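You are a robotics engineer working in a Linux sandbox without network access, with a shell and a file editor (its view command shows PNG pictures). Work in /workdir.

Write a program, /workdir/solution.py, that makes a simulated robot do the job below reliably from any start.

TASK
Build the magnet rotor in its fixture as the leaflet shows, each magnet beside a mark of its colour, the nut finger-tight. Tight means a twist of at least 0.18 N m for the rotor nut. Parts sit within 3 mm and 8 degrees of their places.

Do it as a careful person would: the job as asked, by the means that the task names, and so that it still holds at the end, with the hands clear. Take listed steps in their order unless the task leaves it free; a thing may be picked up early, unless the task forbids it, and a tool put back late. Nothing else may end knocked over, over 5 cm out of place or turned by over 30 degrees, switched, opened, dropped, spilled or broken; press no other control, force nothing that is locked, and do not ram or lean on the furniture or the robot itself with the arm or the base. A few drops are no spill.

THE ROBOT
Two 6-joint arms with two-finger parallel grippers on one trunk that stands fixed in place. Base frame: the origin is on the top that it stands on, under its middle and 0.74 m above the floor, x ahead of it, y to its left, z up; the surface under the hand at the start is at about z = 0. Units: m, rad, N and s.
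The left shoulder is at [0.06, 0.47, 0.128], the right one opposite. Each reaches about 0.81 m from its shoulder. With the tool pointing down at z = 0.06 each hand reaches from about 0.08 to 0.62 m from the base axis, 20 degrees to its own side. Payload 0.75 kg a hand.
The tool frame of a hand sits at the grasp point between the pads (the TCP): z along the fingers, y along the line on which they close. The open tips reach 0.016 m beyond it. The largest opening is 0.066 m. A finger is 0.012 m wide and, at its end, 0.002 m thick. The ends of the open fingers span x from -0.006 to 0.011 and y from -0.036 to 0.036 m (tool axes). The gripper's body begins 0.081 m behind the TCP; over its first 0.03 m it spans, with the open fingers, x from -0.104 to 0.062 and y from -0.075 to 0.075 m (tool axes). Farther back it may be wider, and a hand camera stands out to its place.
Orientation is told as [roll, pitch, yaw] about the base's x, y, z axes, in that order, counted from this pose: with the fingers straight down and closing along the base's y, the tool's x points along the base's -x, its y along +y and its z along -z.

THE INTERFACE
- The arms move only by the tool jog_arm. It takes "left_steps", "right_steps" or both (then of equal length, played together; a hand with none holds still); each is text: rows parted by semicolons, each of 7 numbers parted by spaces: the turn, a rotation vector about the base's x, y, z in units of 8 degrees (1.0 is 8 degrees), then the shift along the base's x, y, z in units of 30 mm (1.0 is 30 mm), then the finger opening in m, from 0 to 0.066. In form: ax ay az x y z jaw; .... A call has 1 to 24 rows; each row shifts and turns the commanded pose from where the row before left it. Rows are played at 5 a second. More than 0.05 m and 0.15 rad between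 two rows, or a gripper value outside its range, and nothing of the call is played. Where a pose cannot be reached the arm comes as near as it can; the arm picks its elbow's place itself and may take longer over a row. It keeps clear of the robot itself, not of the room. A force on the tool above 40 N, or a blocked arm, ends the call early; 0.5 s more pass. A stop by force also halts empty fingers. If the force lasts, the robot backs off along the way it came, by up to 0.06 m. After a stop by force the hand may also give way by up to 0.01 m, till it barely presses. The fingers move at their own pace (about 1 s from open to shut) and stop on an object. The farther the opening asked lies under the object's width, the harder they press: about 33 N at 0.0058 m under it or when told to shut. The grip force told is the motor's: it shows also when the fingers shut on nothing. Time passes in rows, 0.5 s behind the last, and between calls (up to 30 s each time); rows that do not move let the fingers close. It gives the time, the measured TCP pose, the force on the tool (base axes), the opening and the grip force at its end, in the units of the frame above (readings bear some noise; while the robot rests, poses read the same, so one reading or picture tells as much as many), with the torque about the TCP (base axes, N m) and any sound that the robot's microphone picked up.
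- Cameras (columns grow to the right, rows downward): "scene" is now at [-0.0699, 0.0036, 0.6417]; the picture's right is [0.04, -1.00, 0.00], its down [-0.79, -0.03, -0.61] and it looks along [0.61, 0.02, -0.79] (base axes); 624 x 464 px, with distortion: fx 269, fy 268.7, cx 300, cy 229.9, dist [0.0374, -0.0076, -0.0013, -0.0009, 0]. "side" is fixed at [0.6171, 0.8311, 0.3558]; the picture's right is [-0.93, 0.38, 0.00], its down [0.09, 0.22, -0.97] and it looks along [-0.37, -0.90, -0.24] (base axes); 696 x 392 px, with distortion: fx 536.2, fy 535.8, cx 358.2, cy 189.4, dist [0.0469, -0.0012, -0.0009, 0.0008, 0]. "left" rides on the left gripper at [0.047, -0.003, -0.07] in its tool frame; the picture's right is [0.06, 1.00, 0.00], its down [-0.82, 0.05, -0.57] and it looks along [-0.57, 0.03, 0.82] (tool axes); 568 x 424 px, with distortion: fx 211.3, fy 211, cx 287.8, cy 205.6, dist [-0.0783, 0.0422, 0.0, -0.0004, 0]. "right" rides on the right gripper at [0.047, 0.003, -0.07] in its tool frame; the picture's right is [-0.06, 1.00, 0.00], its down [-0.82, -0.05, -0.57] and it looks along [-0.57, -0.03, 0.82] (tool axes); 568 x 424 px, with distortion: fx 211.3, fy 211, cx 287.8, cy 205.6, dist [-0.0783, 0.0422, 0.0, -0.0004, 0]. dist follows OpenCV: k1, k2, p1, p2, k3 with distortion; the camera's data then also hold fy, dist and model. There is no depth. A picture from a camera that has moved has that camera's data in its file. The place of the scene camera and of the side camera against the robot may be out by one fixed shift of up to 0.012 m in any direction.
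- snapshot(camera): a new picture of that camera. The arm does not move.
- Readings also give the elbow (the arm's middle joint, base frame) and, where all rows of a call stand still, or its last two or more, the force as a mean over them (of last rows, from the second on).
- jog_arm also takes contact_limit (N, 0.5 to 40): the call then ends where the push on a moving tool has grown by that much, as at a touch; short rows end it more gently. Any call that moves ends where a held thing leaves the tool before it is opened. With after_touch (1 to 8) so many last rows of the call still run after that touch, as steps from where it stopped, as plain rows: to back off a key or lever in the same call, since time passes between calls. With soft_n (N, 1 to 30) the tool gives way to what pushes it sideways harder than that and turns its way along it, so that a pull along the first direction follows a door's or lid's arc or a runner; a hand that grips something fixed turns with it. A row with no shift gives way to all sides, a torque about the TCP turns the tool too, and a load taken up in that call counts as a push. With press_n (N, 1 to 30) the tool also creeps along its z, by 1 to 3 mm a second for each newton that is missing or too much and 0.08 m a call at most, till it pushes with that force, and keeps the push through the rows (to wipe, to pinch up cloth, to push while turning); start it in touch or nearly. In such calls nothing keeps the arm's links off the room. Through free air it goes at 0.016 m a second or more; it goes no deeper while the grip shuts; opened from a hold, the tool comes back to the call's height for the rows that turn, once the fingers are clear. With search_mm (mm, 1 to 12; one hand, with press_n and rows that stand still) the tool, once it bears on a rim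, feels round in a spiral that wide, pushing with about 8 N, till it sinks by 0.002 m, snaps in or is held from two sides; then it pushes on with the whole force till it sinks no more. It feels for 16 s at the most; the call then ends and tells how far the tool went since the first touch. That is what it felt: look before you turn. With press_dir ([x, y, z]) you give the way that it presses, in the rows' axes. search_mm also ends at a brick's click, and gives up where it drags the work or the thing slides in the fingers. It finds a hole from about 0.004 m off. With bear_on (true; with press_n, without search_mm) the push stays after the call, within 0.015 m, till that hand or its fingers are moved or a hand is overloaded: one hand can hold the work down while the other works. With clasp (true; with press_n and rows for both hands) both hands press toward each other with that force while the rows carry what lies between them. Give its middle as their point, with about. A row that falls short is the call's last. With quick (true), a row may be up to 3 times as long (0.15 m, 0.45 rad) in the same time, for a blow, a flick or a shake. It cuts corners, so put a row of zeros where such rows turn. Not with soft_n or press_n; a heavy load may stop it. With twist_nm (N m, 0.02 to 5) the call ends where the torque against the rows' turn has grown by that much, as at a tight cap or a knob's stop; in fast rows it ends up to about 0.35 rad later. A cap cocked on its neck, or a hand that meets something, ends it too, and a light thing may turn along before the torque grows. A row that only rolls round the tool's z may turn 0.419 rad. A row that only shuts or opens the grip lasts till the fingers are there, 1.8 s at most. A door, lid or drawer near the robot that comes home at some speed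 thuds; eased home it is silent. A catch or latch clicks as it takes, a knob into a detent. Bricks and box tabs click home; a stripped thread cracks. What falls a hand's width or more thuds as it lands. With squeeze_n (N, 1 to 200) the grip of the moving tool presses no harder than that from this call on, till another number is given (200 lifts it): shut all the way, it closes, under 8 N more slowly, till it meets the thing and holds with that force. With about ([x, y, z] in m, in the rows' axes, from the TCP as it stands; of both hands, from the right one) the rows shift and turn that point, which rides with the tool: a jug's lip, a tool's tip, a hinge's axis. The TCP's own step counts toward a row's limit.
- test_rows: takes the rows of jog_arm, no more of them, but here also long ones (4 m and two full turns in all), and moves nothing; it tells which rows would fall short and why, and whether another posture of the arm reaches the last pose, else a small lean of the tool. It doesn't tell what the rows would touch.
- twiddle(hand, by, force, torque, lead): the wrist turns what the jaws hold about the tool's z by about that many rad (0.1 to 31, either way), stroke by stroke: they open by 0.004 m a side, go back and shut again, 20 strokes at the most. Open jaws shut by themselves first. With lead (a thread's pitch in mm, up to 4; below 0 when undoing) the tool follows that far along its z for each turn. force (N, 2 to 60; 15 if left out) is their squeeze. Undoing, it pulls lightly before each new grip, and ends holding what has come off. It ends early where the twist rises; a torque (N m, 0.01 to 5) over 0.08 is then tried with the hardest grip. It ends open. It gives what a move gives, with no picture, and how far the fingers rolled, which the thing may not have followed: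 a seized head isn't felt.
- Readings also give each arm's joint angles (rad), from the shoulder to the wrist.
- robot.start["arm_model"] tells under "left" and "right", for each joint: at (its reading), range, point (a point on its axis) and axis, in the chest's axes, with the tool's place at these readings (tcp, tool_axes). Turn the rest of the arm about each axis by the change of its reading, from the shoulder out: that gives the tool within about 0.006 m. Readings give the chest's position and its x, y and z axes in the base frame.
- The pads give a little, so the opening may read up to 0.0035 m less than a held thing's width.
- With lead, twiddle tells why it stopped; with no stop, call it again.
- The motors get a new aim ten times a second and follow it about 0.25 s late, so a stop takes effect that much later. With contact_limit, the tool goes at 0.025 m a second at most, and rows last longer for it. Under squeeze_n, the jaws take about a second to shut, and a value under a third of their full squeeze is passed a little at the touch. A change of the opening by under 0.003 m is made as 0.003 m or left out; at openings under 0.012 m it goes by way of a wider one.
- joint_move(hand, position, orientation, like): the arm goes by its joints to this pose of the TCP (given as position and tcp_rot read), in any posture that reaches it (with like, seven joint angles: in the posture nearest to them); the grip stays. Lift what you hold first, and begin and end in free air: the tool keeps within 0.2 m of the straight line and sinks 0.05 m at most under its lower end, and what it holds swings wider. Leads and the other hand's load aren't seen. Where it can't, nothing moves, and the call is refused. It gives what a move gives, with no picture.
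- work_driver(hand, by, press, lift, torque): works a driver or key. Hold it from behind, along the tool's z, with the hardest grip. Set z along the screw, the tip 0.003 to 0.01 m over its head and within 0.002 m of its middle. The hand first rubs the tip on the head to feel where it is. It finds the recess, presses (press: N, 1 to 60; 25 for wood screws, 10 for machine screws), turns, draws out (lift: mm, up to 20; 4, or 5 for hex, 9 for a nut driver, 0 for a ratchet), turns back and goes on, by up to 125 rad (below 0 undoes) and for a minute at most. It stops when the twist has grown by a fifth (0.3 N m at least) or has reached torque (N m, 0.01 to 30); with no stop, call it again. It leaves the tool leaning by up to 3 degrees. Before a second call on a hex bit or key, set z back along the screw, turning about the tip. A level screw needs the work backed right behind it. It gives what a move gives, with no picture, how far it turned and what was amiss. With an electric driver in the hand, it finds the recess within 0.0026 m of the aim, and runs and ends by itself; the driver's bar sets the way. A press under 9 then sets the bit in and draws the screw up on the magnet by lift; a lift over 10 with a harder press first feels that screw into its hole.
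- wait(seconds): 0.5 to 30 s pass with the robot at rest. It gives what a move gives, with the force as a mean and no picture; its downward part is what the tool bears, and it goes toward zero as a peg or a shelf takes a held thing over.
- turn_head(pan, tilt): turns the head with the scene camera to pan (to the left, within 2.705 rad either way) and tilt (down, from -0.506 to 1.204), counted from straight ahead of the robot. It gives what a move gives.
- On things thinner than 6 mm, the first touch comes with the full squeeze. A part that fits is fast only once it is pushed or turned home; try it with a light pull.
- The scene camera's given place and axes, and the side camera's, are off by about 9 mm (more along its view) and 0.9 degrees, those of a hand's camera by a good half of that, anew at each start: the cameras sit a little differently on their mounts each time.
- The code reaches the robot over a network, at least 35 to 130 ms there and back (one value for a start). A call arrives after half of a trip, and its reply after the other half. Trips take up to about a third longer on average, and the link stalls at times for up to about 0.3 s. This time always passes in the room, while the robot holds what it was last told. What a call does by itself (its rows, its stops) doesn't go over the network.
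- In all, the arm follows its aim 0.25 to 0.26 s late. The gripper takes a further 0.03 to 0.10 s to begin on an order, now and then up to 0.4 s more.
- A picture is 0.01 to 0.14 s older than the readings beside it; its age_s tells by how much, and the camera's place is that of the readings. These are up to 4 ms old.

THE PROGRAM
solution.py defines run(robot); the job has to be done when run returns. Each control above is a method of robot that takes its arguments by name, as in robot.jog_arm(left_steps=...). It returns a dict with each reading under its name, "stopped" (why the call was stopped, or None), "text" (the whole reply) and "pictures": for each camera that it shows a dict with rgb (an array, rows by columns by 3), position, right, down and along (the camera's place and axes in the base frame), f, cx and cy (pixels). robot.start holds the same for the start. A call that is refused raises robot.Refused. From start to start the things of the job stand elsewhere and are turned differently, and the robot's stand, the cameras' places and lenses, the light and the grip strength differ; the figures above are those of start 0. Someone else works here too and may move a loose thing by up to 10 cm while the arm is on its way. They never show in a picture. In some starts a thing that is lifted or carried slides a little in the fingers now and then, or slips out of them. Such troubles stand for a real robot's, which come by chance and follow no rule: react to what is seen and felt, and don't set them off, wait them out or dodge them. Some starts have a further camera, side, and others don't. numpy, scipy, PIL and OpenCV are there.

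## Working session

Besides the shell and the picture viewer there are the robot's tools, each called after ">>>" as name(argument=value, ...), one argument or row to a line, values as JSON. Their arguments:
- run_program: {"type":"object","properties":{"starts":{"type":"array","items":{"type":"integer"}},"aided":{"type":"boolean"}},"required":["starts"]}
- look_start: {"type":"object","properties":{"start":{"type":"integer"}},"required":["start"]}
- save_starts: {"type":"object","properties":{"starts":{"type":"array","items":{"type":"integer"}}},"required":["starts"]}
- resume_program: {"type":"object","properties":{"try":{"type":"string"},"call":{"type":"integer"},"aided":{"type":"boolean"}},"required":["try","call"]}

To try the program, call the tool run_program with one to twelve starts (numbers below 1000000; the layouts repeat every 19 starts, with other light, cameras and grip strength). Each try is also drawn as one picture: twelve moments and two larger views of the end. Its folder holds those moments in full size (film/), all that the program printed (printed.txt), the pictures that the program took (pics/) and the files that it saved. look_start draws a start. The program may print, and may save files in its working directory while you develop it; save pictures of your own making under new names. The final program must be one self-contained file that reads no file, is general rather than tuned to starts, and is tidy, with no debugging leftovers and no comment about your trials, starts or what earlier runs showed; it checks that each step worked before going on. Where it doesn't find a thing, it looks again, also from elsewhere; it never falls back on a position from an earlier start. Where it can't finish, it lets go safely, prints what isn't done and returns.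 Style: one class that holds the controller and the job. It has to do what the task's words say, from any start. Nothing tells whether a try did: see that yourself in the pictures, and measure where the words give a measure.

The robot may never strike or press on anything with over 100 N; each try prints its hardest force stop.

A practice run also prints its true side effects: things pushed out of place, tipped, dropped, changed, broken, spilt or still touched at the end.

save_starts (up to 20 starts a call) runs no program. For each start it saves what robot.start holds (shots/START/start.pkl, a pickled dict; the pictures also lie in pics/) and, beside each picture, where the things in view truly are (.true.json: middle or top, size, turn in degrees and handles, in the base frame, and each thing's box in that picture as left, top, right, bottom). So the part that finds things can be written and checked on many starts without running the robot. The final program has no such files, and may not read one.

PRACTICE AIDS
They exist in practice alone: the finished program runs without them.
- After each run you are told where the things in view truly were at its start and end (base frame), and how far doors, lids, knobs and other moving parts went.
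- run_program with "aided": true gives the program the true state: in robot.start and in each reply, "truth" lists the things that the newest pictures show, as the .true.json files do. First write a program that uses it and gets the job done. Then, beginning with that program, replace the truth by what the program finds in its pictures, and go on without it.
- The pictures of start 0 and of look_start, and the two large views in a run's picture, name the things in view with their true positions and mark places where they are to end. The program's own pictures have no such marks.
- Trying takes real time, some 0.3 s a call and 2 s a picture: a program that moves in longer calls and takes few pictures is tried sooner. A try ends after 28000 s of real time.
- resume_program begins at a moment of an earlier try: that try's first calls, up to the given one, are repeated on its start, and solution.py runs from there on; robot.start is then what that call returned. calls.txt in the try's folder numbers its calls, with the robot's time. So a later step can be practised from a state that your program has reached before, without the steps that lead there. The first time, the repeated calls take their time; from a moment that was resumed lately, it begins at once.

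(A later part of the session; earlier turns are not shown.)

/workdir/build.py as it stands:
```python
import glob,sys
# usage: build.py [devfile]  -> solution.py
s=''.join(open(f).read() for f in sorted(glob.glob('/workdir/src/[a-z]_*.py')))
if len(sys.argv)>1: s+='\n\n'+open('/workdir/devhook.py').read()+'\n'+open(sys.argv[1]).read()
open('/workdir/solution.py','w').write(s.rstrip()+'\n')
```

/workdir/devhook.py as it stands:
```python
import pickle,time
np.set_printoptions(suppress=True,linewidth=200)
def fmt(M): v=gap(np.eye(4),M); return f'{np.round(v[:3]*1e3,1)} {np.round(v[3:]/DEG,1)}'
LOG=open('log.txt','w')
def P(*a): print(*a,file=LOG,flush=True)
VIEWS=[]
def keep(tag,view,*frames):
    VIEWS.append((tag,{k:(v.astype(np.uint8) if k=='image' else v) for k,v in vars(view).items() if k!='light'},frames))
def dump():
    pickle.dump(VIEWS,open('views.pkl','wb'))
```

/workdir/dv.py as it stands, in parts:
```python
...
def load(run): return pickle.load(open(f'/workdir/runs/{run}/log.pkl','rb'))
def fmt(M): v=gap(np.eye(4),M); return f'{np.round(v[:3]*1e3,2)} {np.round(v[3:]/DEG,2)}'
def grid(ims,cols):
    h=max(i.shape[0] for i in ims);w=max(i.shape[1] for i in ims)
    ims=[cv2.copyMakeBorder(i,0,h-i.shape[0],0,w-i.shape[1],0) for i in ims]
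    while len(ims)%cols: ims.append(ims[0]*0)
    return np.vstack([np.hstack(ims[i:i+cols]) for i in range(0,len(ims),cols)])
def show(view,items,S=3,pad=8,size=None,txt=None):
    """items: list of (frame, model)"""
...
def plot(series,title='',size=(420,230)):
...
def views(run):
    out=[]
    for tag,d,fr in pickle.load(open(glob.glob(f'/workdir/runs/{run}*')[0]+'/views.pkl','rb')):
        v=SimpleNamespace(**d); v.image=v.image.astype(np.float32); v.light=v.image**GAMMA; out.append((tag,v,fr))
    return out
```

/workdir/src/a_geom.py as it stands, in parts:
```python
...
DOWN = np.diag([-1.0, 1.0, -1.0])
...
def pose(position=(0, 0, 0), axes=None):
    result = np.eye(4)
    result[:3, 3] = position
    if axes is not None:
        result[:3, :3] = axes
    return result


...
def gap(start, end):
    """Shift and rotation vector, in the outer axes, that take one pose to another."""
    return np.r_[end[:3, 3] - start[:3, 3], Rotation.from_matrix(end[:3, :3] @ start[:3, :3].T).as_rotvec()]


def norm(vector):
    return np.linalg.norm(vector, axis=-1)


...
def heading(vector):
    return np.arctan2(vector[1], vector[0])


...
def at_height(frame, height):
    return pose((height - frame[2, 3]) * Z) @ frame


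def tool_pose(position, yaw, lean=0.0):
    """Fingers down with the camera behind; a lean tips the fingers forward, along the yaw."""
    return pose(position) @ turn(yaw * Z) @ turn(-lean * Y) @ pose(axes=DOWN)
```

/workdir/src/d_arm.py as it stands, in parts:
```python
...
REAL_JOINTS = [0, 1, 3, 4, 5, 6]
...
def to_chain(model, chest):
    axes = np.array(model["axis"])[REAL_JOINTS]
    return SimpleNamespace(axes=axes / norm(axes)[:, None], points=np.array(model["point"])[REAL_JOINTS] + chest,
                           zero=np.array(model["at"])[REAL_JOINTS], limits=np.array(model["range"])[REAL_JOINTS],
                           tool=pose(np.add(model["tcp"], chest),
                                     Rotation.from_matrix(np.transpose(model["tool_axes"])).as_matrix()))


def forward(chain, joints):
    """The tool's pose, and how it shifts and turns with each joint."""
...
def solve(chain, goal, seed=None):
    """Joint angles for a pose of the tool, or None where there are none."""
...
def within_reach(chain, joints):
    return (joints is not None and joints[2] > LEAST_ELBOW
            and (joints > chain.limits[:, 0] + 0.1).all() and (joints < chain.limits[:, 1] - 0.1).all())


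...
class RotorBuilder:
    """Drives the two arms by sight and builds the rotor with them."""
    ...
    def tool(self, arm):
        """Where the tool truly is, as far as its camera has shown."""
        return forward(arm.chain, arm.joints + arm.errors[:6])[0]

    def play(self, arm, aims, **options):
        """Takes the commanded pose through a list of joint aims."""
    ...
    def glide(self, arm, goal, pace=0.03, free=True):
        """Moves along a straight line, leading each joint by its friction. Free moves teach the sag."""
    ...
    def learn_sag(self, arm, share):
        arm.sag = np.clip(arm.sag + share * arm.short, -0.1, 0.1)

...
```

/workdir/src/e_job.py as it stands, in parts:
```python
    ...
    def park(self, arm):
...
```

```bash
cd /workdir && cat > t6.py <<'E'
from dv import *
st,out=pickle.load(open(f'runs/008_start7/sys.pkl','rb'))
ch=to_chain(st['arm_model']['right'],st['chest position'])
for aim,r in out[:92]:
    j=np.array(r['right_joint angles'])[REAL_JOINTS]
    read=pose(r['right_position'],Rotation.from_euler('xyz',r['right_tcp_rot']).as_matrix()@DOWN)
    g=gap(forward(ch,j)[0],read)
    print(r['time_s'],np.round((aim-out[0][0])*1e3,1),np.round((j-out[0][0])*1e3).astype(int),np.round(g[:3]*1e3,1),np.round(g[3:]*1e3).astype(int),r['right_wrist_force'])
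E
python t6.py | awk 'NR<=53 || NR%3==0'
```

```text
9.8 [0. 0. 0. 0. 0. 0.] [  2  -1  22  -4 -13   0] [-0.2  0.1  0.2] [ 0 -1  1] [3.7, 11.0, 3.2]
11.0 [ 0.8 -3.   4.5  1.4 -1.4  1. ] [  2  -1  27  -4 -15   0] [-0.3  0.1  0.3] [ 0 -1  2] [3.2, 9.6, 2.0]
12.3 [ 1.6 -6.   9.   2.8 -2.8  2. ] [  4  -2  29  -4 -15   1] [ 0.4 -0.1 -0.2] [-1 -1  1] [4.8, 14.6, 3.3]
13.5 [ 2.4 -9.  13.5  4.2 -4.2  3. ] [  4  -2  32  -4 -15   1] [-0.1  0.1 -0. ] [ 0 -2  1] [5.6, 15.9, 2.9]
14.7 [  3.2 -12.   18.    5.6  -5.6   4. ] [  6  -2  38  -6 -19   3] [-0.4  0.1  0.7] [2 0 1] [5.5, 16.5, 3.1]
15.9 [  4.  -15.   22.5   7.   -7.    5. ] [  8  -4  39  -6 -19   5] [ 0.4 -0.3 -0.5] [-1  2  1] [6.4, 17.2, 3.0]
17.1 [  4.8 -18.   27.    8.4  -8.4   6. ] [  8  -4  43   3 -19   5] [ 0.3 -0.3  0.1] [0 1 1] [5.2, 18.8, 2.4]
18.3 [  5.6 -21.   31.5   9.8  -9.8   7. ] [  8  -4  46   3 -19   5] [ 0.5 -0.2  0.3] [1 0 1] [5.4, 18.6, 2.2]
19.5 [  6.4 -24.   36.   11.2 -11.2   8. ] [  8  -6  50   3 -20   5] [ 0.5 -0.1  0.2] [0 0 1] [6.8, 20.1, 2.5]
20.7 [  7.2 -27.   40.5  12.6 -12.6   9. ] [  9 -13  57   3 -22   7] [ 0.1 -0.3 -0.5] [-2  1  2] [5.0, 17.0, 1.1]
21.9 [  8. -30.  45.  14. -14.  10.] [ 11 -13  59   3 -22   8] [-0.1  0.3 -0.1] [0 0 1] [6.6, 19.0, 2.6]
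23.1 [  7.2 -27.   40.5  12.6 -12.6   9. ] [ 11 -13  59   5 -22   8] [0.3 0.2 0.1] [ 1 -2  1] [3.7, 9.9, -0.1]
24.3 [  6.4 -24.   36.   11.2 -11.2   8. ] [ 11 -15  59   5 -22   8] [ 0.4  0.3 -0.5] [-1 -1  1] [0.9, 1.3, -4.0]
25.5 [  5.6 -21.   31.5   9.8  -9.8   7. ] [ 11 -15  59   5 -22   8] [ 0.4  0.4 -0.1] [ 1 -1  1] [0.0, -2.1, -4.3]
26.7 [  4.8 -18.   27.    8.4  -8.4   6. ] [ 11 -15  52   5 -20   8] [ 0.6 -0.1  0. ] [ 0 -2 -1] [-2.5, -5.6, -4.3]
27.9 [  4.  -15.   22.5   7.   -7.    5. ] [  9 -15  52   5 -20   7] [0.  0.2 0.4] [ 0 -2  0] [-1.7, -5.7, -3.9]
29.1 [  3.2 -12.   18.    5.6  -5.6   4. ] [  8 -15  39   5 -13   7] [0.1 0.1 0. ] [ 0 -2  1] [-4.0, -12.2, -4.6]
30.3 [ 2.4 -9.  13.5  4.2 -4.2  3. ] [  8 -15  38  -1 -13   7] [-0.   0.2  0.1] [0 1 1] [-3.8, -10.4, -3.7]
31.5 [ 1.6 -6.   9.   2.8 -2.8  2. ] [  8 -15  38  -1 -12   7] [0.2 0.3 0.2] [1 1 1] [-4.0, -11.5, -4.7]
32.7 [ 0.8 -3.   4.5  1.4 -1.4  1. ] [  8 -15  29  -1 -10   5] [ 0.6 -0.2 -0.3] [ 0  1 -1] [-5.1, -16.3, -4.3]
33.9 [0. 0. 0. 0. 0. 0.] [  6 -13  27  -6 -13   3] [0.2 0.1 0.5] [ 2  1 -1] [-0.8, -0.8, 3.1]
35.1 [-0.8  3.  -4.5 -1.4  1.4 -1. ] [  6 -13  27  -6 -13   3] [0.4 0.1 0.4] [ 2 -1 -1] [-2.4, -6.7, -0.7]
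36.4 [-1.6  6.  -9.  -2.8  2.8 -2. ] [  2 -13  25  -6 -13   1] [-0.7 -0.  -0.8] [-1  2  1] [-5.0, -14.4, -2.9]
37.6 [ -2.4   9.  -13.5  -4.2   4.2  -3. ] [  2  -8  20  -6 -13   0] [ 0.1 -0.   0.1] [0 0 0] [-6.0, -15.8, -3.5]
38.8 [ -3.2  12.  -18.   -5.6   5.6  -4. ] [  2   1   5 -14  -5   0] [ 0.5 -0.2  0.2] [-1  1  0] [-5.6, -16.1, -4.4]
40.0 [ -4.   15.  -22.5  -7.    7.   -5. ] [  2   1   5 -14  -5   0] [ 0.6 -0.1 -0.1] [-1  1  0] [-5.3, -13.2, -1.8]
41.2 [ -4.8  18.  -27.   -8.4   8.4  -6. ] [  2   5   1 -14  -5   0] [ 0.4 -0.4 -0. ] [-1  1  0] [-5.0, -15.3, -3.7]
42.4 [ -5.6  21.  -31.5  -9.8   9.8  -7. ] [ -1   8  -2 -14  -3  -2] [0.3 0.3 0.6] [ 1 -2 -1] [-5.9, -16.1, -3.4]
43.6 [ -6.4  24.  -36.  -11.2  11.2  -8. ] [ -1  12  -9 -14  -1  -2] [0.3 0.4 0.9] [ 2 -1  1] [-4.7, -13.2, -3.1]
44.8 [ -7.2  27.  -40.5 -12.6  12.6  -9. ] [ -3  12 -11 -14  -1  -4] [-0.4  0.3  0.3] [ 0 -1  1] [-3.9, -11.1, -2.0]
46.0 [ -8.  30. -45. -14.  14. -10.] [ -5  17 -18 -14   0  -6] [ 0.1 -0.4 -0.1] [-1  0 -1] [-5.4, -16.6, -4.0]
47.3 [ -7.2  27.  -40.5 -12.6  12.6  -9. ] [ -5  17 -18 -14   0  -6] [ 0.2 -0.4 -0.1] [-1  0 -1] [-2.3, -9.5, -1.7]
48.5 [ -6.4  24.  -36.  -11.2  11.2  -8. ] [ -5  18 -18 -14   0  -6] [ 0.2 -0.4  0.3] [ 0 -1 -1] [-0.9, -2.1, 1.0]
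49.7 [ -5.6  21.  -31.5  -9.8   9.8  -7. ] [ -5  18 -18 -14   0  -6] [ 0.2 -0.4  0.2] [-2 -1 -1] [0.4, 1.6, 1.2]
50.9 [ -4.8  18.  -27.   -8.4   8.4  -6. ] [ -5  18 -16 -14   0  -6] [ 0.2 -0.1  0.3] [ 0 -1 -1] [2.6, 7.7, 3.9]
52.1 [ -4.   15.  -22.5  -7.    7.   -5. ] [ -3  18  -8 -14  -1  -4] [-0.  -0.2  0.1] [ 0 -1  1] [4.5, 12.3, 3.8]
53.3 [ -3.2  12.  -18.   -5.6   5.6  -4. ] [ -1  17  -4 -14  -1  -4] [ 0.4 -0.1 -0.3] [-2 -1 -1] [3.8, 10.0, 2.3]
54.5 [ -2.4   9.  -13.5  -4.2   4.2  -3. ] [  1  17  -2 -13  -1  -2] [0.4 0.2 0.1] [ 2  0 -1] [3.1, 10.3, 1.4]
55.7 [-1.6  6.  -9.  -2.8  2.8 -2. ] [  1  17  -2 -11  -1  -2] [0.8 0.  0.1] [ 1 -2 -1] [3.6, 10.2, 1.6]
57.1 [-0.8  3.  -4.5 -1.4  1.4 -1. ] [  1  17   8 -11  -1   0] [0.3 0.4 0.5] [ 2 -1  1] [6.5, 18.1, 3.0]
58.3 [ 0.  0.  0. -0.  0.  0.] [  2  15  10 -11  -3   1] [-0.4  0.1 -0.5] [-1  0  1] [5.7, 18.3, 2.3]
59.5 [ 0.8 -3.   4.5  1.4 -1.4  1. ] [  2  15  12 -11  -3   1] [-0.4  0.3  0.3] [ 1 -1  1] [5.0, 17.4, 1.8]
60.7 [ 1.6 -6.   9.   2.8 -2.8  2. ] [  6  15  19 -11  -7   3] [ 0.4 -0.2  0.7] [ 1  0 -1] [7.1, 20.4, 2.0]
61.9 [ 2.4 -9.  13.5  4.2 -4.2  3. ] [  6   6  31  -6 -17   5] [ 0.2 -0.1 -0.4] [-1  1  1] [7.1, 20.0, 1.5]
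63.1 [  3.2 -12.   18.    5.6  -5.6   4. ] [  6   6  31  -6 -17   5] [ 0.1 -0.2 -0.2] [-1  1  1] [5.5, 19.1, 2.6]
64.3 [  4.  -15.   22.5   7.   -7.    5. ] [  6   3  36  -6 -17   5] [-0.3 -0.1 -0. ] [-1  0  1] [6.2, 19.4, 1.8]
65.5 [  4.8 -18.   27.    8.4  -8.4   6. ] [  9   3  38  -6 -17   7] [ 0.3 -0.1  1.1] [ 1 -1  0] [6.4, 19.1, 0.1]
66.7 [  5.6 -21.   31.5   9.8  -9.8   7. ] [  9  -1  39   3 -15   7] [ 0.5 -0.4 -0.4] [-1  0  0] [7.6, 19.8, 1.8]
67.9 [  6.4 -24.   36.   11.2 -11.2   8. ] [  9  -6  46   3 -17   7] [ 0.5 -0.4 -0.6] [-3  0  0] [6.3, 20.2, 2.3]
69.1 [  7.2 -27.   40.5  12.6 -12.6   9. ] [  9 -11  57   3 -20   8] [0.  0.5 0.2] [ 0 -1  1] [6.3, 20.3, 2.3]
70.3 [  8. -30.  45.  14. -14.  10.] [ 13 -11  57   3 -20  10] [0.5 0.  0.7] [ 2 -1 -1] [5.7, 17.3, 1.1]
72.9 [  8. -30.  45.  14. -14.  10.] [ 13 -13  57   3 -20  10] [ 0.4 -0.1  0.1] [ 0  0 -1] [4.4, 15.4, 0.7]
75.5 [  8. -30.  45.  14. -14.  10.] [ 13 -15  59   3 -20  10] [ 0.4  0.4 -0.1] [ 2 -1 -1] [3.7, 13.3, 0.0]
78.1 [  8. -30.  45.  14. -14.  10.] [ 13 -16  59   3 -22  10] [ 0.1 -0.1 -0.2] [-1  0 -1] [3.5, 16.0, 1.3]
82.6 [0. 0. 0. 0. 0. 0.] [  6 -11  25  -6 -12   5] [-0.4 -0.2 -0. ] [0 1 1] [-4.0, -13.3, -3.1]
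87.2 [ -8.  30. -45. -14.  14. -10.] [ -5  18 -16 -16   0  -6] [0.2 0.2 0.2] [ 1 -1  1] [-1.8, -2.5, 0.6]
91.6 [0. 0. 0. 0. 0. 0.] [  2  17  13 -11  -3   1] [-0.5  0.1  0.4] [2 0 1] [5.3, 16.4, 2.1]
96.1 [  8. -30.  45.  14. -14.  10.] [ 11 -15  59   3 -22   8] [-0.4  0.   0.3] [ 0  1 -1] [4.8, 16.4, 1.3]
100.6 [0. 0. 0. 0. 0. 0.] [ 6 -8 19 -6 -7  5] [0.3 0.  0.2] [1 0 1] [-5.2, -13.0, -3.0]
105.4 [ -6.4  24.  -36.  -11.2  11.2  -8. ] [ -1  15 -15 -16   4  -2] [0.3 0.  0.2] [ 0 -1 -1] [-2.5, -8.5, -1.0]
110.2 [0. 0. 0. 0. 0. 0.] [ 2 13 13 -8 -7  1] [-0.3  0.1  0.3] [-2  1  1] [4.4, 9.3, -0.1]
114.7 [  6.4 -24.   36.   11.2 -11.2   8. ] [  8  -6  46   1 -15   7] [ 0.2  0.3 -0. ] [0 2 1] [5.6, 16.9, 0.4]
119.2 [0. 0. 0. 0. 0. 0.] [ 4 -6 19 -6 -8  3] [0.4 0.3 0.1] [ 0  0 -1] [-4.5, -11.6, -3.9]
123.6 [ -4.8  18.  -27.   -8.4   8.4  -6. ] [ -1   5   3 -11  -7   0] [-0.   0.   0.4] [0 1 1] [-4.6, -13.5, -2.1]
128.2 [0. 0. 0. 0. 0. 0.] [  4   5  13 -11 -10   3] [ 0.3 -0.4 -0. ] [ 0  1 -1] [1.2, 2.1, -0.4]
132.7 [  4.8 -18.   27.    8.4  -8.4   6. ] [  6   1  36   1 -15   7] [ 0.1  0.  -0.5] [-1  0  1] [5.5, 15.6, 0.3]
```

```bash
cd /workdir && cat > t6.py <<'E'
from dv import *
st,out=pickle.load(open(f'runs/008_start7/sys.pkl','rb'))
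ch=to_chain(st['arm_model']['right'],st['chest position'])
G=forward(ch,out[0][0])[0]; print(out[0][0]); 
rad=(G[:3,3]-ch.points[1])*[1,1,0]; rad/=norm(rad); B=np.array([rad,np.cross(Z,rad),Z])
A=[];R=[];J=[];AJ=[];F=[]
for aim,r in out[:51]:
    j=np.array(r['right_joint angles'])[REAL_JOINTS]
    read=pose(r['right_position'],Rotation.from_euler('xyz',r['right_tcp_rot']).as_matrix()@DOWN)
    f=lambda M:np.r_[B@gap(G,M)[:3],B@gap(G,M)[3:]]*1e3
    A.append(f(forward(ch,aim)[0])); R.append(f(read)); J.append((j-out[0][0])*1e3); AJ.append((aim-out[0][0])*1e3)
    tau=forward(ch,j)[1].T@np.r_[r['right_wrist_force'],r['right_moment']]; F.append(tau)
A,R,J,AJ,F=map(np.array,(A,R,J,AJ,F))
cv2.imwrite('v/a.png',grid([plot([A[:,i],R[:,i]],n) for i,n in enumerate('rad tan z rrad rtan rz'.split())]+[plot([AJ[:,i],J[:,i]],f'j{i}') for i in range(6)]+[plot([F[:,i]],f'tau{i}') for i in range(6)],3))
E
python t6.py
```

```text
[1.25616437 0.6362871  0.90951591 0.01077364 1.60017735 1.25733525]
```

View /workdir/v/a.png

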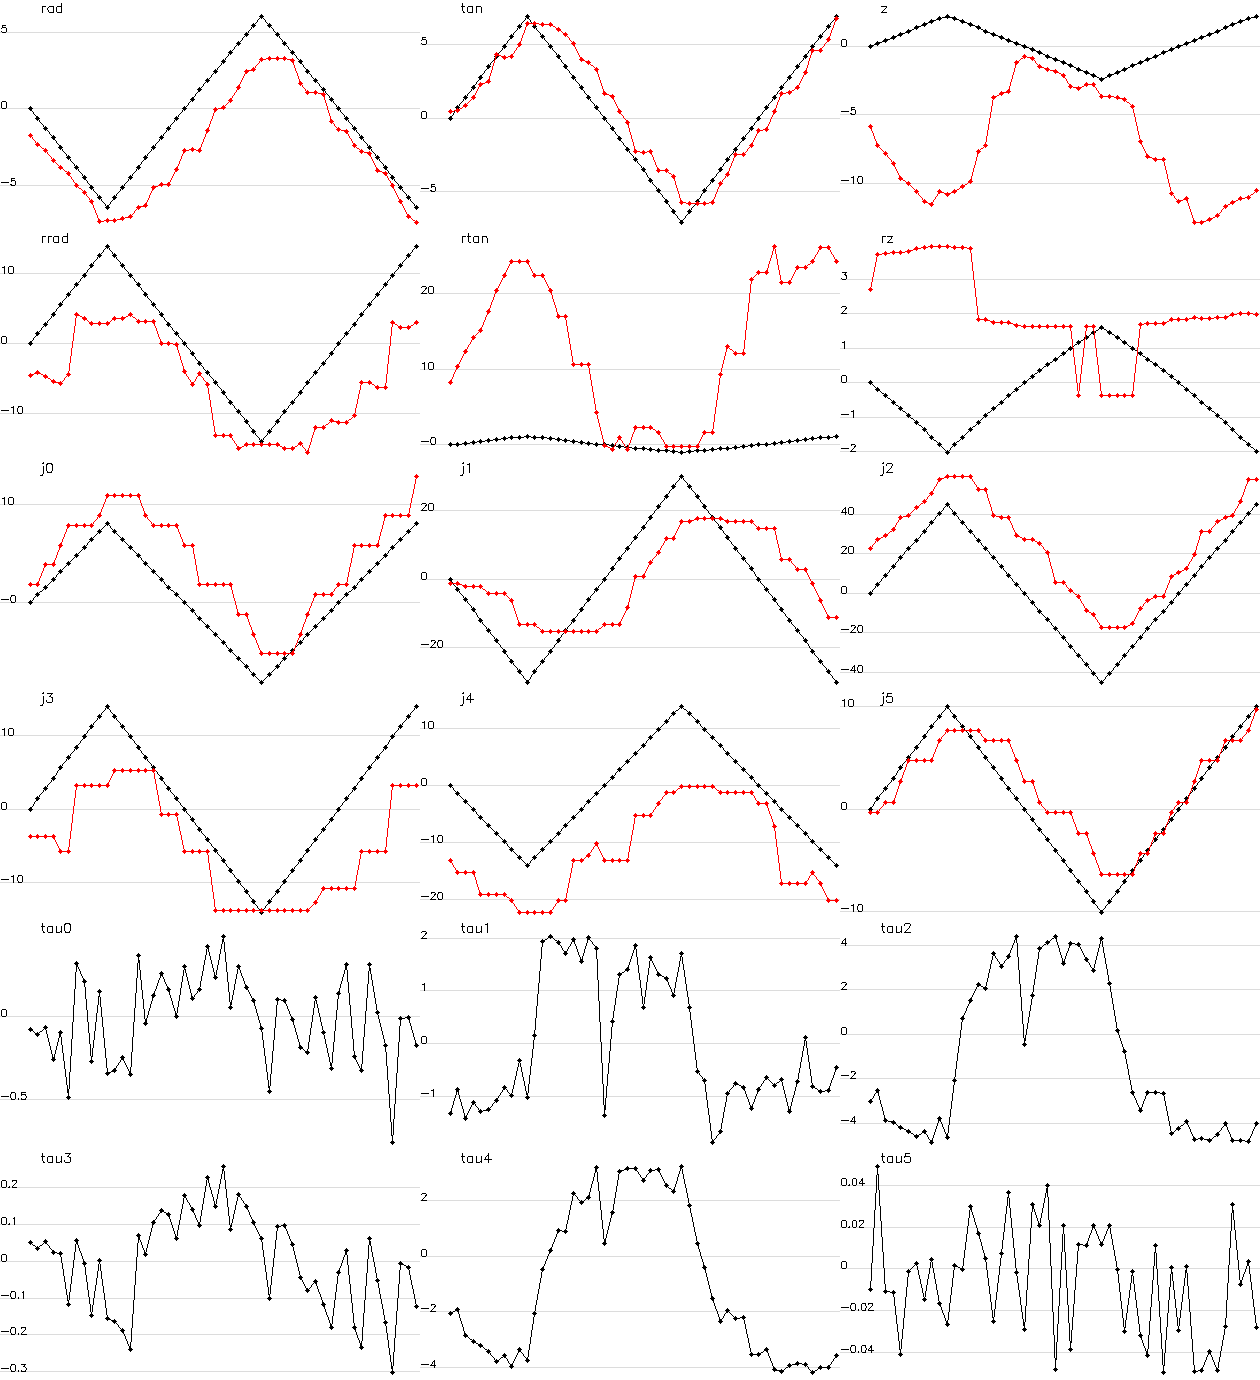

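```bash
cd /workdir && cat > t6.py <<'E'
from dv import *
st,out=pickle.load(open(f'runs/010_start7/sys.pkl','rb'))
ch=to_chain(st['arm_model']['right'],st['chest position'])
G=forward(ch,out[0][1])[0]
rad=(G[:3,3]-ch.points[1])*[1,1,0]; rad/=norm(rad); B=np.array([rad,np.cross(Z,rad),Z])
f=lambda M:np.r_[B@gap(G,M)[:3],B@gap(G,M)[3:]]*1e3
R=np.array([f(o[3]) for o in out])
for t in 'ARWF':
    r=R[[o[0]==t for o in out]]; k=np.arange(len(r)); res=r-np.array([np.polyval(np.polyfit(k,r[:,i],1),k) for i in range(6)]).T
    print(t,res.std(0).round(2))
ims=[plot([R[:,i]],n) for i,n in enumerate('rad tan z rrad rtan rz'.split())]
st,out=pickle.load(open(f'runs/009_start7/sys.pkl','rb'))
out=[o for o in out if o[0]=='B']
A=np.array([f(forward(ch,o[1])[0]) for o in out]); R=np.array([f(o[3]) for o in out])
ims+=[plot([A[:,i],R[:,i]],'B'+n) for i,n in enumerate('rad tan z rrad rtan rz'.split())]
cv2.imwrite('v/a.png',grid(ims,3))
E
python t6.py
```

```text
A [0.28 0.42 0.6  1.54 1.94 1.  ]
R [0.38 0.34 0.77 1.3  2.46 2.64]
W [0.21 0.41 0.74 1.48 1.49 0.97]
F [0.56 0.65 0.54 1.87 2.18 1.02]
```

View /workdir/v/a.png

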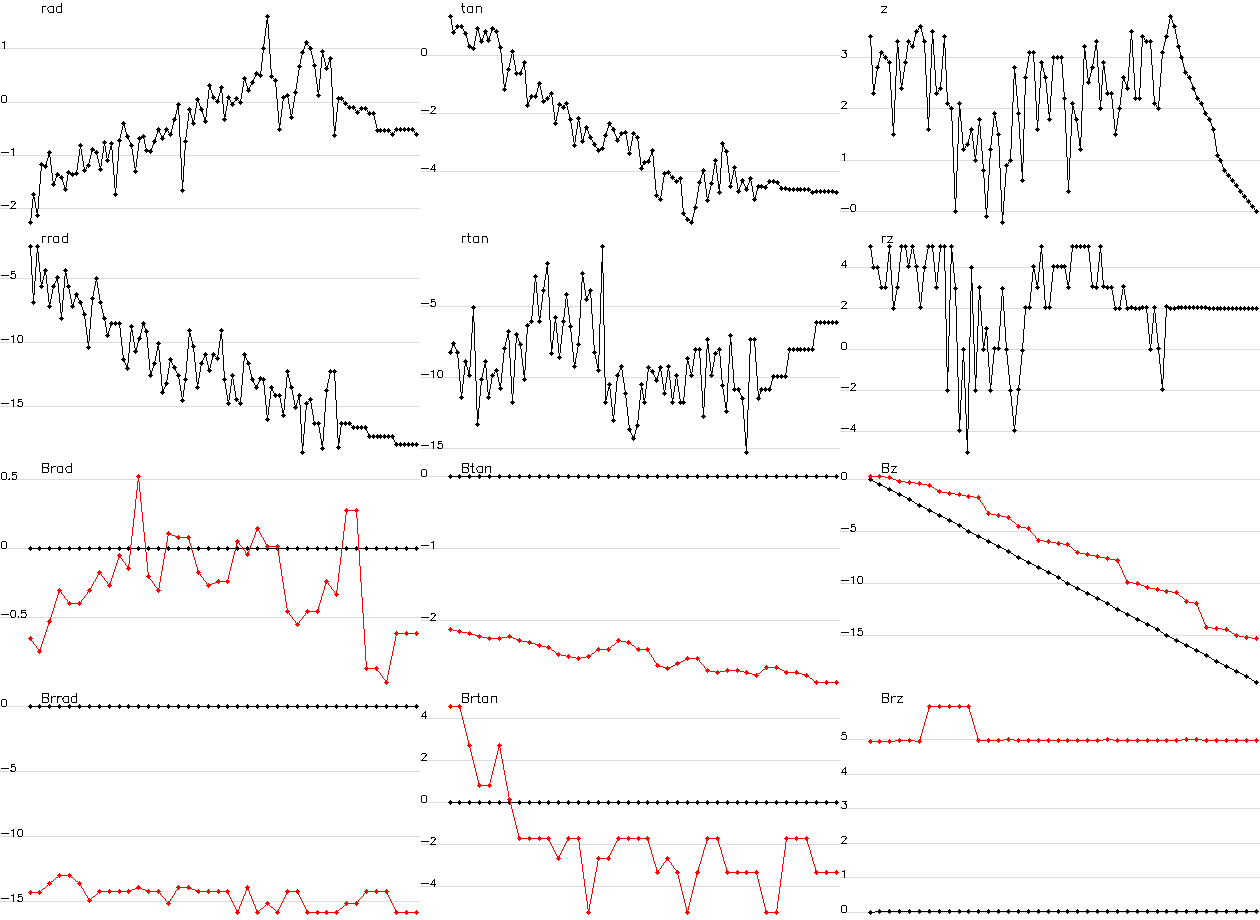

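```bash
cd /workdir && cat > d7.py <<'E'
def run(robot):
    b=RotorBuilder(robot); out=[]; rng=np.random.default_rng(1)
    for arm in b.arms: b.park(arm)
    held=pose([0,0,.045])
    def nudge(arm,shift):
        b.play(arm,[solve(arm.chain,pose(shift)@forward(arm.chain,arm.aim)[0],arm.aim)]*2)
    for arm in b.arms:
      s=np.sign(arm.chain.points[1,1]); n=0
      while n<7:
        T=tool_pose([rng.uniform(.14,.34),s*rng.uniform(-.06,.12),.16],rng.uniform(-1.5,1.5)-s*.8); G=T@held
        if not within_reach(arm.chain,solve(arm.chain,at_height(T,.19))): continue
        n+=1
        rad=(G[:3,3]-arm.chain.points[1])*[1,1,0]; rad/=norm(rad); tan=np.cross(Z,rad); B=np.array([rad,tan,Z])
        def err(): return B@gap(G,b.tool(arm)@held)[:3]
        for var in (1,2,3):
            b.glide(arm,pose([*rng.uniform(-.03,.03,2),.03])@T); b.glide(arm,pose([0,0,.018])@T); L=[err()]
            b.glide(arm,pose([0,0,.011])@T,pace=.004); L.append(err()); way=0
            for k in range(9):
                e=L[-1]
                if var==1: b.glide(arm,pose([0,0,e[2]-.002])@T,pace=.002,free=False); b.learn_sag(arm,.4)
                else:
                    c=-e*[.6,.7,0]-.0018*Z
                    if var==3:
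                        if abs(e[1])<.00025: c[1]=0
                        elif np.sign(c[1])!=way: c[1]+=np.sign(c[1])*(.0006+.0006*abs(way)); way=np.sign(c[1])
                    nudge(arm,c@B)
                L.append(err())
            out.append((arm.side,var,np.array(L)*1e3))
      b.park(arm)
    pickle.dump(out,open('sys.pkl','wb'))
E
python build.py d7.py
```

```text
(no output)
```

>>> run_program(
  starts=[7],
  aided=true,
)

```text
start 7: the program crashed; ended at 134 s after 110 calls; force stops 0; side effects: none; picture: runs/015_start7/film.png
truly, at the start (base frame, m): collared shaft middle [0.25, 0.407, 0.06], turned 19.0 degrees; rotor core middle [0.36, 0.188, 0.02], turned -138.0 degrees; red magnet middle [0.149, -0.116, 0.026], turned -90.0 degrees; blue magnet middle [0.201, -0.116, 0.026], turned -90.0 degrees; red magnet middle [0.149, -0.16, 0.026], turned -90.0 degrees; blue magnet middle [0.201, -0.16, 0.026], turned -90.0 degrees; red magnet middle [0.149, -0.204, 0.026], turned -90.0 degrees; blue magnet middle [0.201, -0.204, 0.026], turned -90.0 degrees; balance ring middle [0.336, -0.066, 0.005], turned 119.0 degrees; rotor nut middle [0.266, -0.226, 0.006], turned 118.0 degrees; leaflet middle [0.565, 0.099, 0.133], turned -93.0 degrees
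truly, at the end (base frame, m): collared shaft middle [0.25, 0.407, 0.06], turned 19.0 degrees; rotor core middle [0.36, 0.188, 0.02], turned -138.0 degrees; red magnet middle [0.149, -0.116, 0.026], turned -90.0 degrees; blue magnet middle [0.201, -0.116, 0.026], turned -90.0 degrees; red magnet middle [0.149, -0.16, 0.026], turned -90.0 degrees; blue magnet middle [0.201, -0.16, 0.026], turned -90.0 degrees; red magnet middle [0.149, -0.204, 0.026], turned -90.0 degrees; blue magnet middle [0.201, -0.204, 0.026], turned -90.0 degrees; balance ring middle [0.336, -0.066, 0.005], turned 119.0 degrees; rotor nut middle [0.266, -0.226, 0.006], turned 118.0 degrees; leaflet middle [0.565, 0.099, 0.133], turned -93.0 degrees
Traceback (most recent call last):
  File "solution.py", line 1293, in run
    b.glide(arm,pose([*rng.uniform(-.03,.03,2),.03])@T); b.glide(arm,pose([0,0,.018])@T); L=[err()]
    ~~~~~~~^^^^^^^^^^^^^^^^^^^^^^^^^^^^^^^^^^^^^^^^^^^^
  File "solution.py", line 680, in glide
    track, aims = self.track(arm, arm.joints + arm.errors[:6], goal, pace) - arm.errors[:6], []
                  ~~~~~~~~~~^^^^^^^^^^^^^^^^^^^^^^^^^^^^^^^^^^^^^^^^^^^^^^
  File "solution.py", line 669, in track
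    raise Trouble(f"the {arm.side} arm cannot reach {np.round(goal[:3, 3], 3)}")
<run_path>.Trouble: the right arm cannot reach [0.26  0.046 0.19 ]
```

```bash
cd /workdir && sed -i 's/solve(arm.chain,at_height(T,.19))/solve(arm.chain,pose(.015*bearing(heading(T[:3,3]-arm.chain.points[1])))@at_height(T,.19))/; s/rng.uniform(-.03,.03,2)/rng.uniform(-.012,.012,2)/' d7.py && python build.py d7.py
```

```text
(no output)
```

>>> run_program(
  starts=[7],
  aided=true,
)

```text
start 7: the program ran to its end; ended at 607 s after 509 calls; force stops 0; side effects: none; picture: runs/016_start7/film.png
truly, at the start (base frame, m): collared shaft middle [0.25, 0.407, 0.06], turned 19.0 degrees; rotor core middle [0.36, 0.188, 0.02], turned -138.0 degrees; red magnet middle [0.149, -0.116, 0.026], turned -90.0 degrees; blue magnet middle [0.201, -0.116, 0.026], turned -90.0 degrees; red magnet middle [0.149, -0.16, 0.026], turned -90.0 degrees; blue magnet middle [0.201, -0.16, 0.026], turned -90.0 degrees; red magnet middle [0.149, -0.204, 0.026], turned -90.0 degrees; blue magnet middle [0.201, -0.204, 0.026], turned -90.0 degrees; balance ring middle [0.336, -0.066, 0.005], turned 119.0 degrees; rotor nut middle [0.266, -0.226, 0.006], turned 118.0 degrees; leaflet middle [0.565, 0.099, 0.133], turned -93.0 degrees
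truly, at the end (base frame, m): collared shaft middle [0.25, 0.407, 0.06], turned 19.0 degrees; rotor core middle [0.36, 0.188, 0.02], turned -138.0 degrees; red magnet middle [0.149, -0.116, 0.026], turned -90.0 degrees; blue magnet middle [0.201, -0.116, 0.026], turned -90.0 degrees; red magnet middle [0.149, -0.16, 0.026], turned -90.0 degrees; blue magnet middle [0.201, -0.16, 0.026], turned -90.0 degrees; red magnet middle [0.149, -0.204, 0.026], turned -90.0 degrees; blue magnet middle [0.201, -0.204, 0.026], turned -90.0 degrees; balance ring middle [0.336, -0.066, 0.005], turned 119.0 degrees; rotor nut middle [0.266, -0.226, 0.006], turned 118.0 degrees
```

```bash
cd /workdir && cat > t7.py <<'E'
from dv import *
out=pickle.load(open(sorted(glob.glob('runs/*/sys.pkl'))[-1],'rb')); ims=[]
for var in sorted(set(o[1] for o in out)):
    L=np.array([o[2] for o in out if o[1]==var])
    print(var); print(' rad',np.sqrt((L[...,0]**2).mean(0)).round(2)); print(' tan',np.sqrt((L[...,1]**2).mean(0)).round(2)); print(' z',L[...,2].mean(0).round(1),np.diff(L[...,2]).std(0).round(1))
    print(' max',np.abs(L[:,4:,:2]).max((0,1)).round(2))
E
python t7.py
```

```text
1
 rad [0.62 0.61 0.52 0.71 0.5  0.51 0.59 0.35 0.4  0.52 0.7 ]
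 tan [1.28 0.49 0.69 0.48 0.51 0.73 0.75 0.55 0.58 0.63 0.63]
 z [17.7 11.1  8.8  6.4  4.1  2.  -0.1 -1.9 -3.9 -5.9 -8. ] [1.2 0.8 0.8 1.  0.9 0.9 0.9 0.9 1.  1.1]
 max [1.57 2.13]
2
 rad [0.78 0.41 0.43 0.3  0.39 0.38 0.49 0.49 0.36 0.43 0.45]
 tan [0.5  0.64 0.36 0.25 0.3  0.29 0.35 0.38 0.36 0.4  0.35]
 z [18.2 11.4  9.8  7.9  6.4  4.7  2.8  1.4 -0.2 -1.6 -3.5] [1.5 1.  0.9 1.  1.2 1.  1.1 1.1 0.8 0.8]
 max [1.08 0.92]
3
 rad [0.78 0.66 0.38 0.42 0.34 0.36 0.29 0.44 0.36 0.34 0.26]
 tan [0.76 0.48 0.41 0.45 0.38 0.32 0.38 0.37 0.34 0.27 0.27]
 z [17.8 11.4  9.2  7.4  6.1  4.3  2.9  1.3 -0.4 -1.7 -3.6] [1.5 0.7 0.7 1.  0.7 0.9 0.9 0.8 0.6 0.9]
 max [0.98 0.68]
```

```bash
cd /workdir && cat > t6.py <<'E'
from dv import *
V=views('014')
for i in list(range(22,40)):
    tag,v,fr=V[i]; ax=v.pose[:3,:3]
    print(i,tag,np.round(v.pose[:3,3]*1e3),'cam yaw',round(np.degrees(heading(-ax[:,1]))),'frame',fmt(fr[0]))
M={22:fixture_edges,23:core_edges,24:core_edges,25:core_edges,28:fixture_edges,30:fixture_edges}
cv2.imwrite('v/a.png',grid([show(V[i][1],[(V[i][2][0],M[i])],pad=40,size=480,txt=str(i)) for i in M],3))
E
python t6.py
```

```text
22 fixture_edges [236. -51. 240.] cam yaw -155 frame [259.39 -53.61   0.36] [ 0.   -0.04  0.74]
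23 core_edges [ 106. -117.  240.] cam yaw -104 frame [123.76 -70.02   0.2 ] [-0.24  0.33 29.93]
24 core_edges [ 88. -41. 138.] cam yaw 146 frame [123.29 -70.27   0.25] [ -2.68   1.87 -90.61]
25 core_edges [ 90. -40. 136.] cam yaw 146 frame [123.43 -70.3    0.5 ] [ -2.75   1.78 -90.65]
26 held core [ 90. -44. 128.] cam yaw 147 frame [123.49 -75.59  18.83] [ -3.91   1.2  -90.94]
27 held core [232. -88. 246.] cam yaw -123 frame [259.23 -47.67 137.91] [-0.02 -0.08  1.06]
28 fixture_edges [230. -87. 244.] cam yaw -122 frame [259.85 -45.52   0.28] [-0.39  0.35  1.67]
29 held core [233. -84. 243.] cam yaw -123 frame [259.73 -44.07 134.47] [-0.36  0.28  1.73]
30 fixture_edges [233. -83. 242.] cam yaw -122 frame [259.86 -43.28   0.3 ] [-0.42  0.44  2.42]
31 tray_edges [ 151. -200.  245.] cam yaw 177 frame [ 225.16 -253.51   -1.3 ] [-0.2   1.01  2.06]
32 magnet_edgesred0.016 [ 153. -204.  143.] cam yaw 179 frame [ 208.71 -212.03   -3.95] [-1.11 -0.02  1.14]
33 magnet_edgesred0.016 [ 158. -204.  143.] cam yaw 178 frame [ 201.68 -209.17    7.84] [1.25 0.26 1.58]
34 held red [ 157. -203.  151.] cam yaw 179 frame [ 202.03 -209.9    32.51] [-0.05  1.43  1.71]
35 held red [231.   5. 224.] cam yaw 149 frame [270.58 -24.19 106.46] [  0.04  -0.19 -27.54]
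36 core_edges[] [234.   3. 223.] cam yaw 148 frame [267.27 -45.48  58.23] [-0.    0.25  2.73]
37 held red [238.   2. 222.] cam yaw 149 frame [277.63 -26.36 103.1 ] [  0.03   0.3  -27.59]
38 core_edges[] [238.   1. 221.] cam yaw 149 frame [268.01 -45.42  58.09] [0.01 0.22 2.7 ]
39 tray_edges [ 155. -250.  241.] cam yaw 176 frame [ 234.38 -253.69   -0.39] [ 0.01 -0.59  2.37]
```

View /workdir/v/a.png

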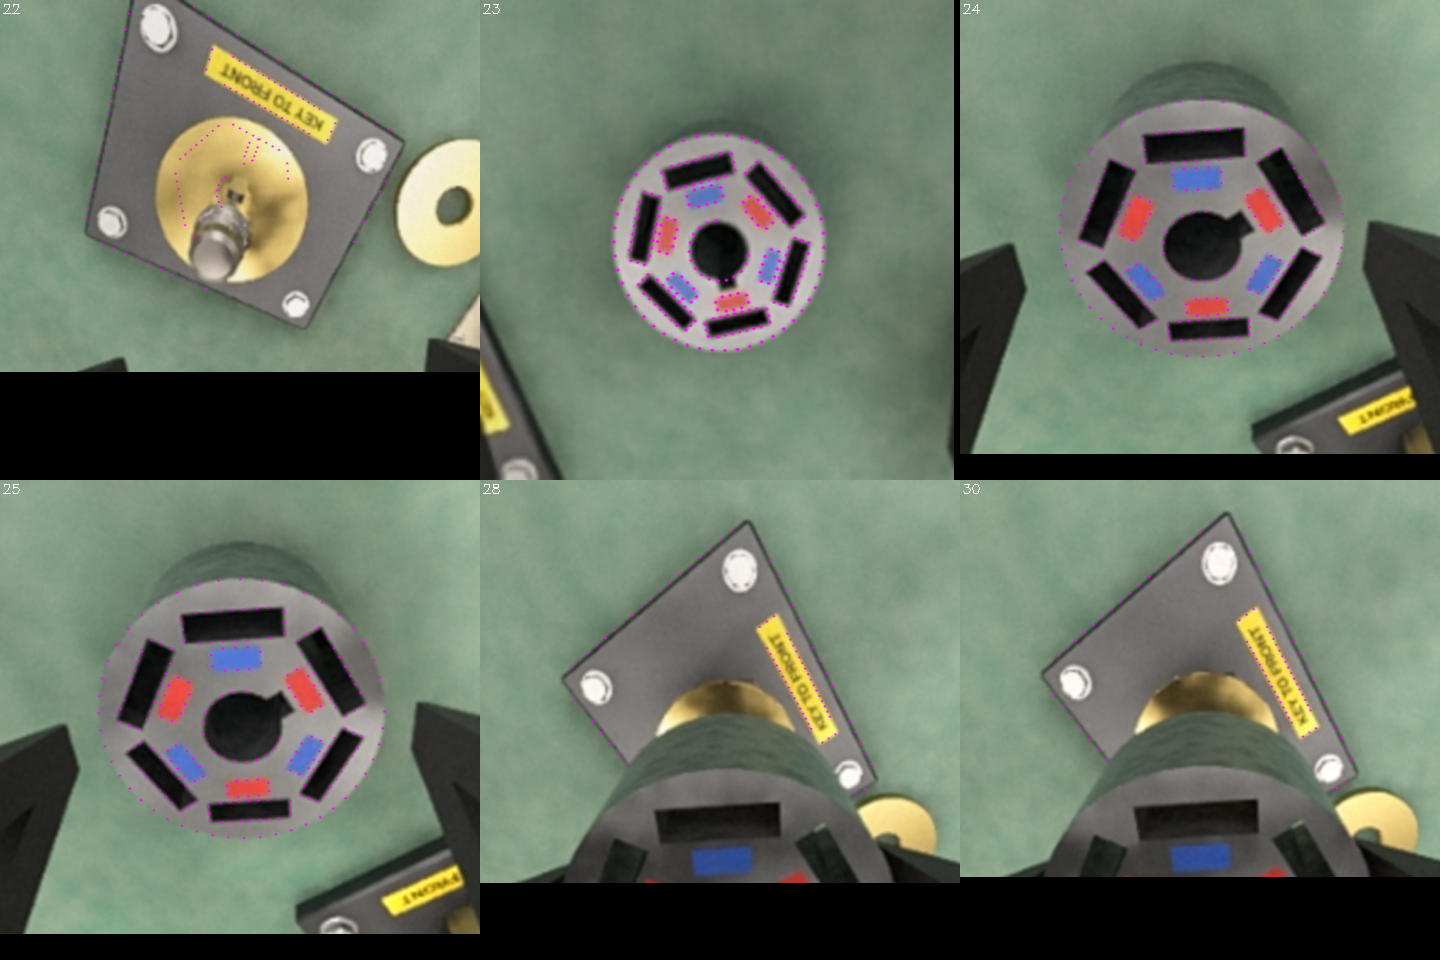

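```bash
cd /workdir && ls runs/014*/pics | head -8; python - <<'E'
import cv2,glob,numpy as np
f=sorted(glob.glob('/workdir/runs/014*/pics/*right.png'))[:2]+sorted(glob.glob('/workdir/runs/014*/pics/*left.png'))[:2]
print(f)
cv2.imwrite('/workdir/v/a.png',np.vstack([np.hstack([cv2.imread(x) for x in f[:2]]),np.hstack([cv2.imread(x) for x in f[2:]])]))
E
```

```text
000_left.json
000_left.png
000_right.json
000_right.png
000_scene.json
000_scene.png
000_side.json
000_side.png
['/workdir/runs/014_start11/pics/000_right.png', '/workdir/runs/014_start11/pics/002_right.png', '/workdir/runs/014_start11/pics/000_left.png', '/workdir/runs/014_start11/pics/004_left.png']
```

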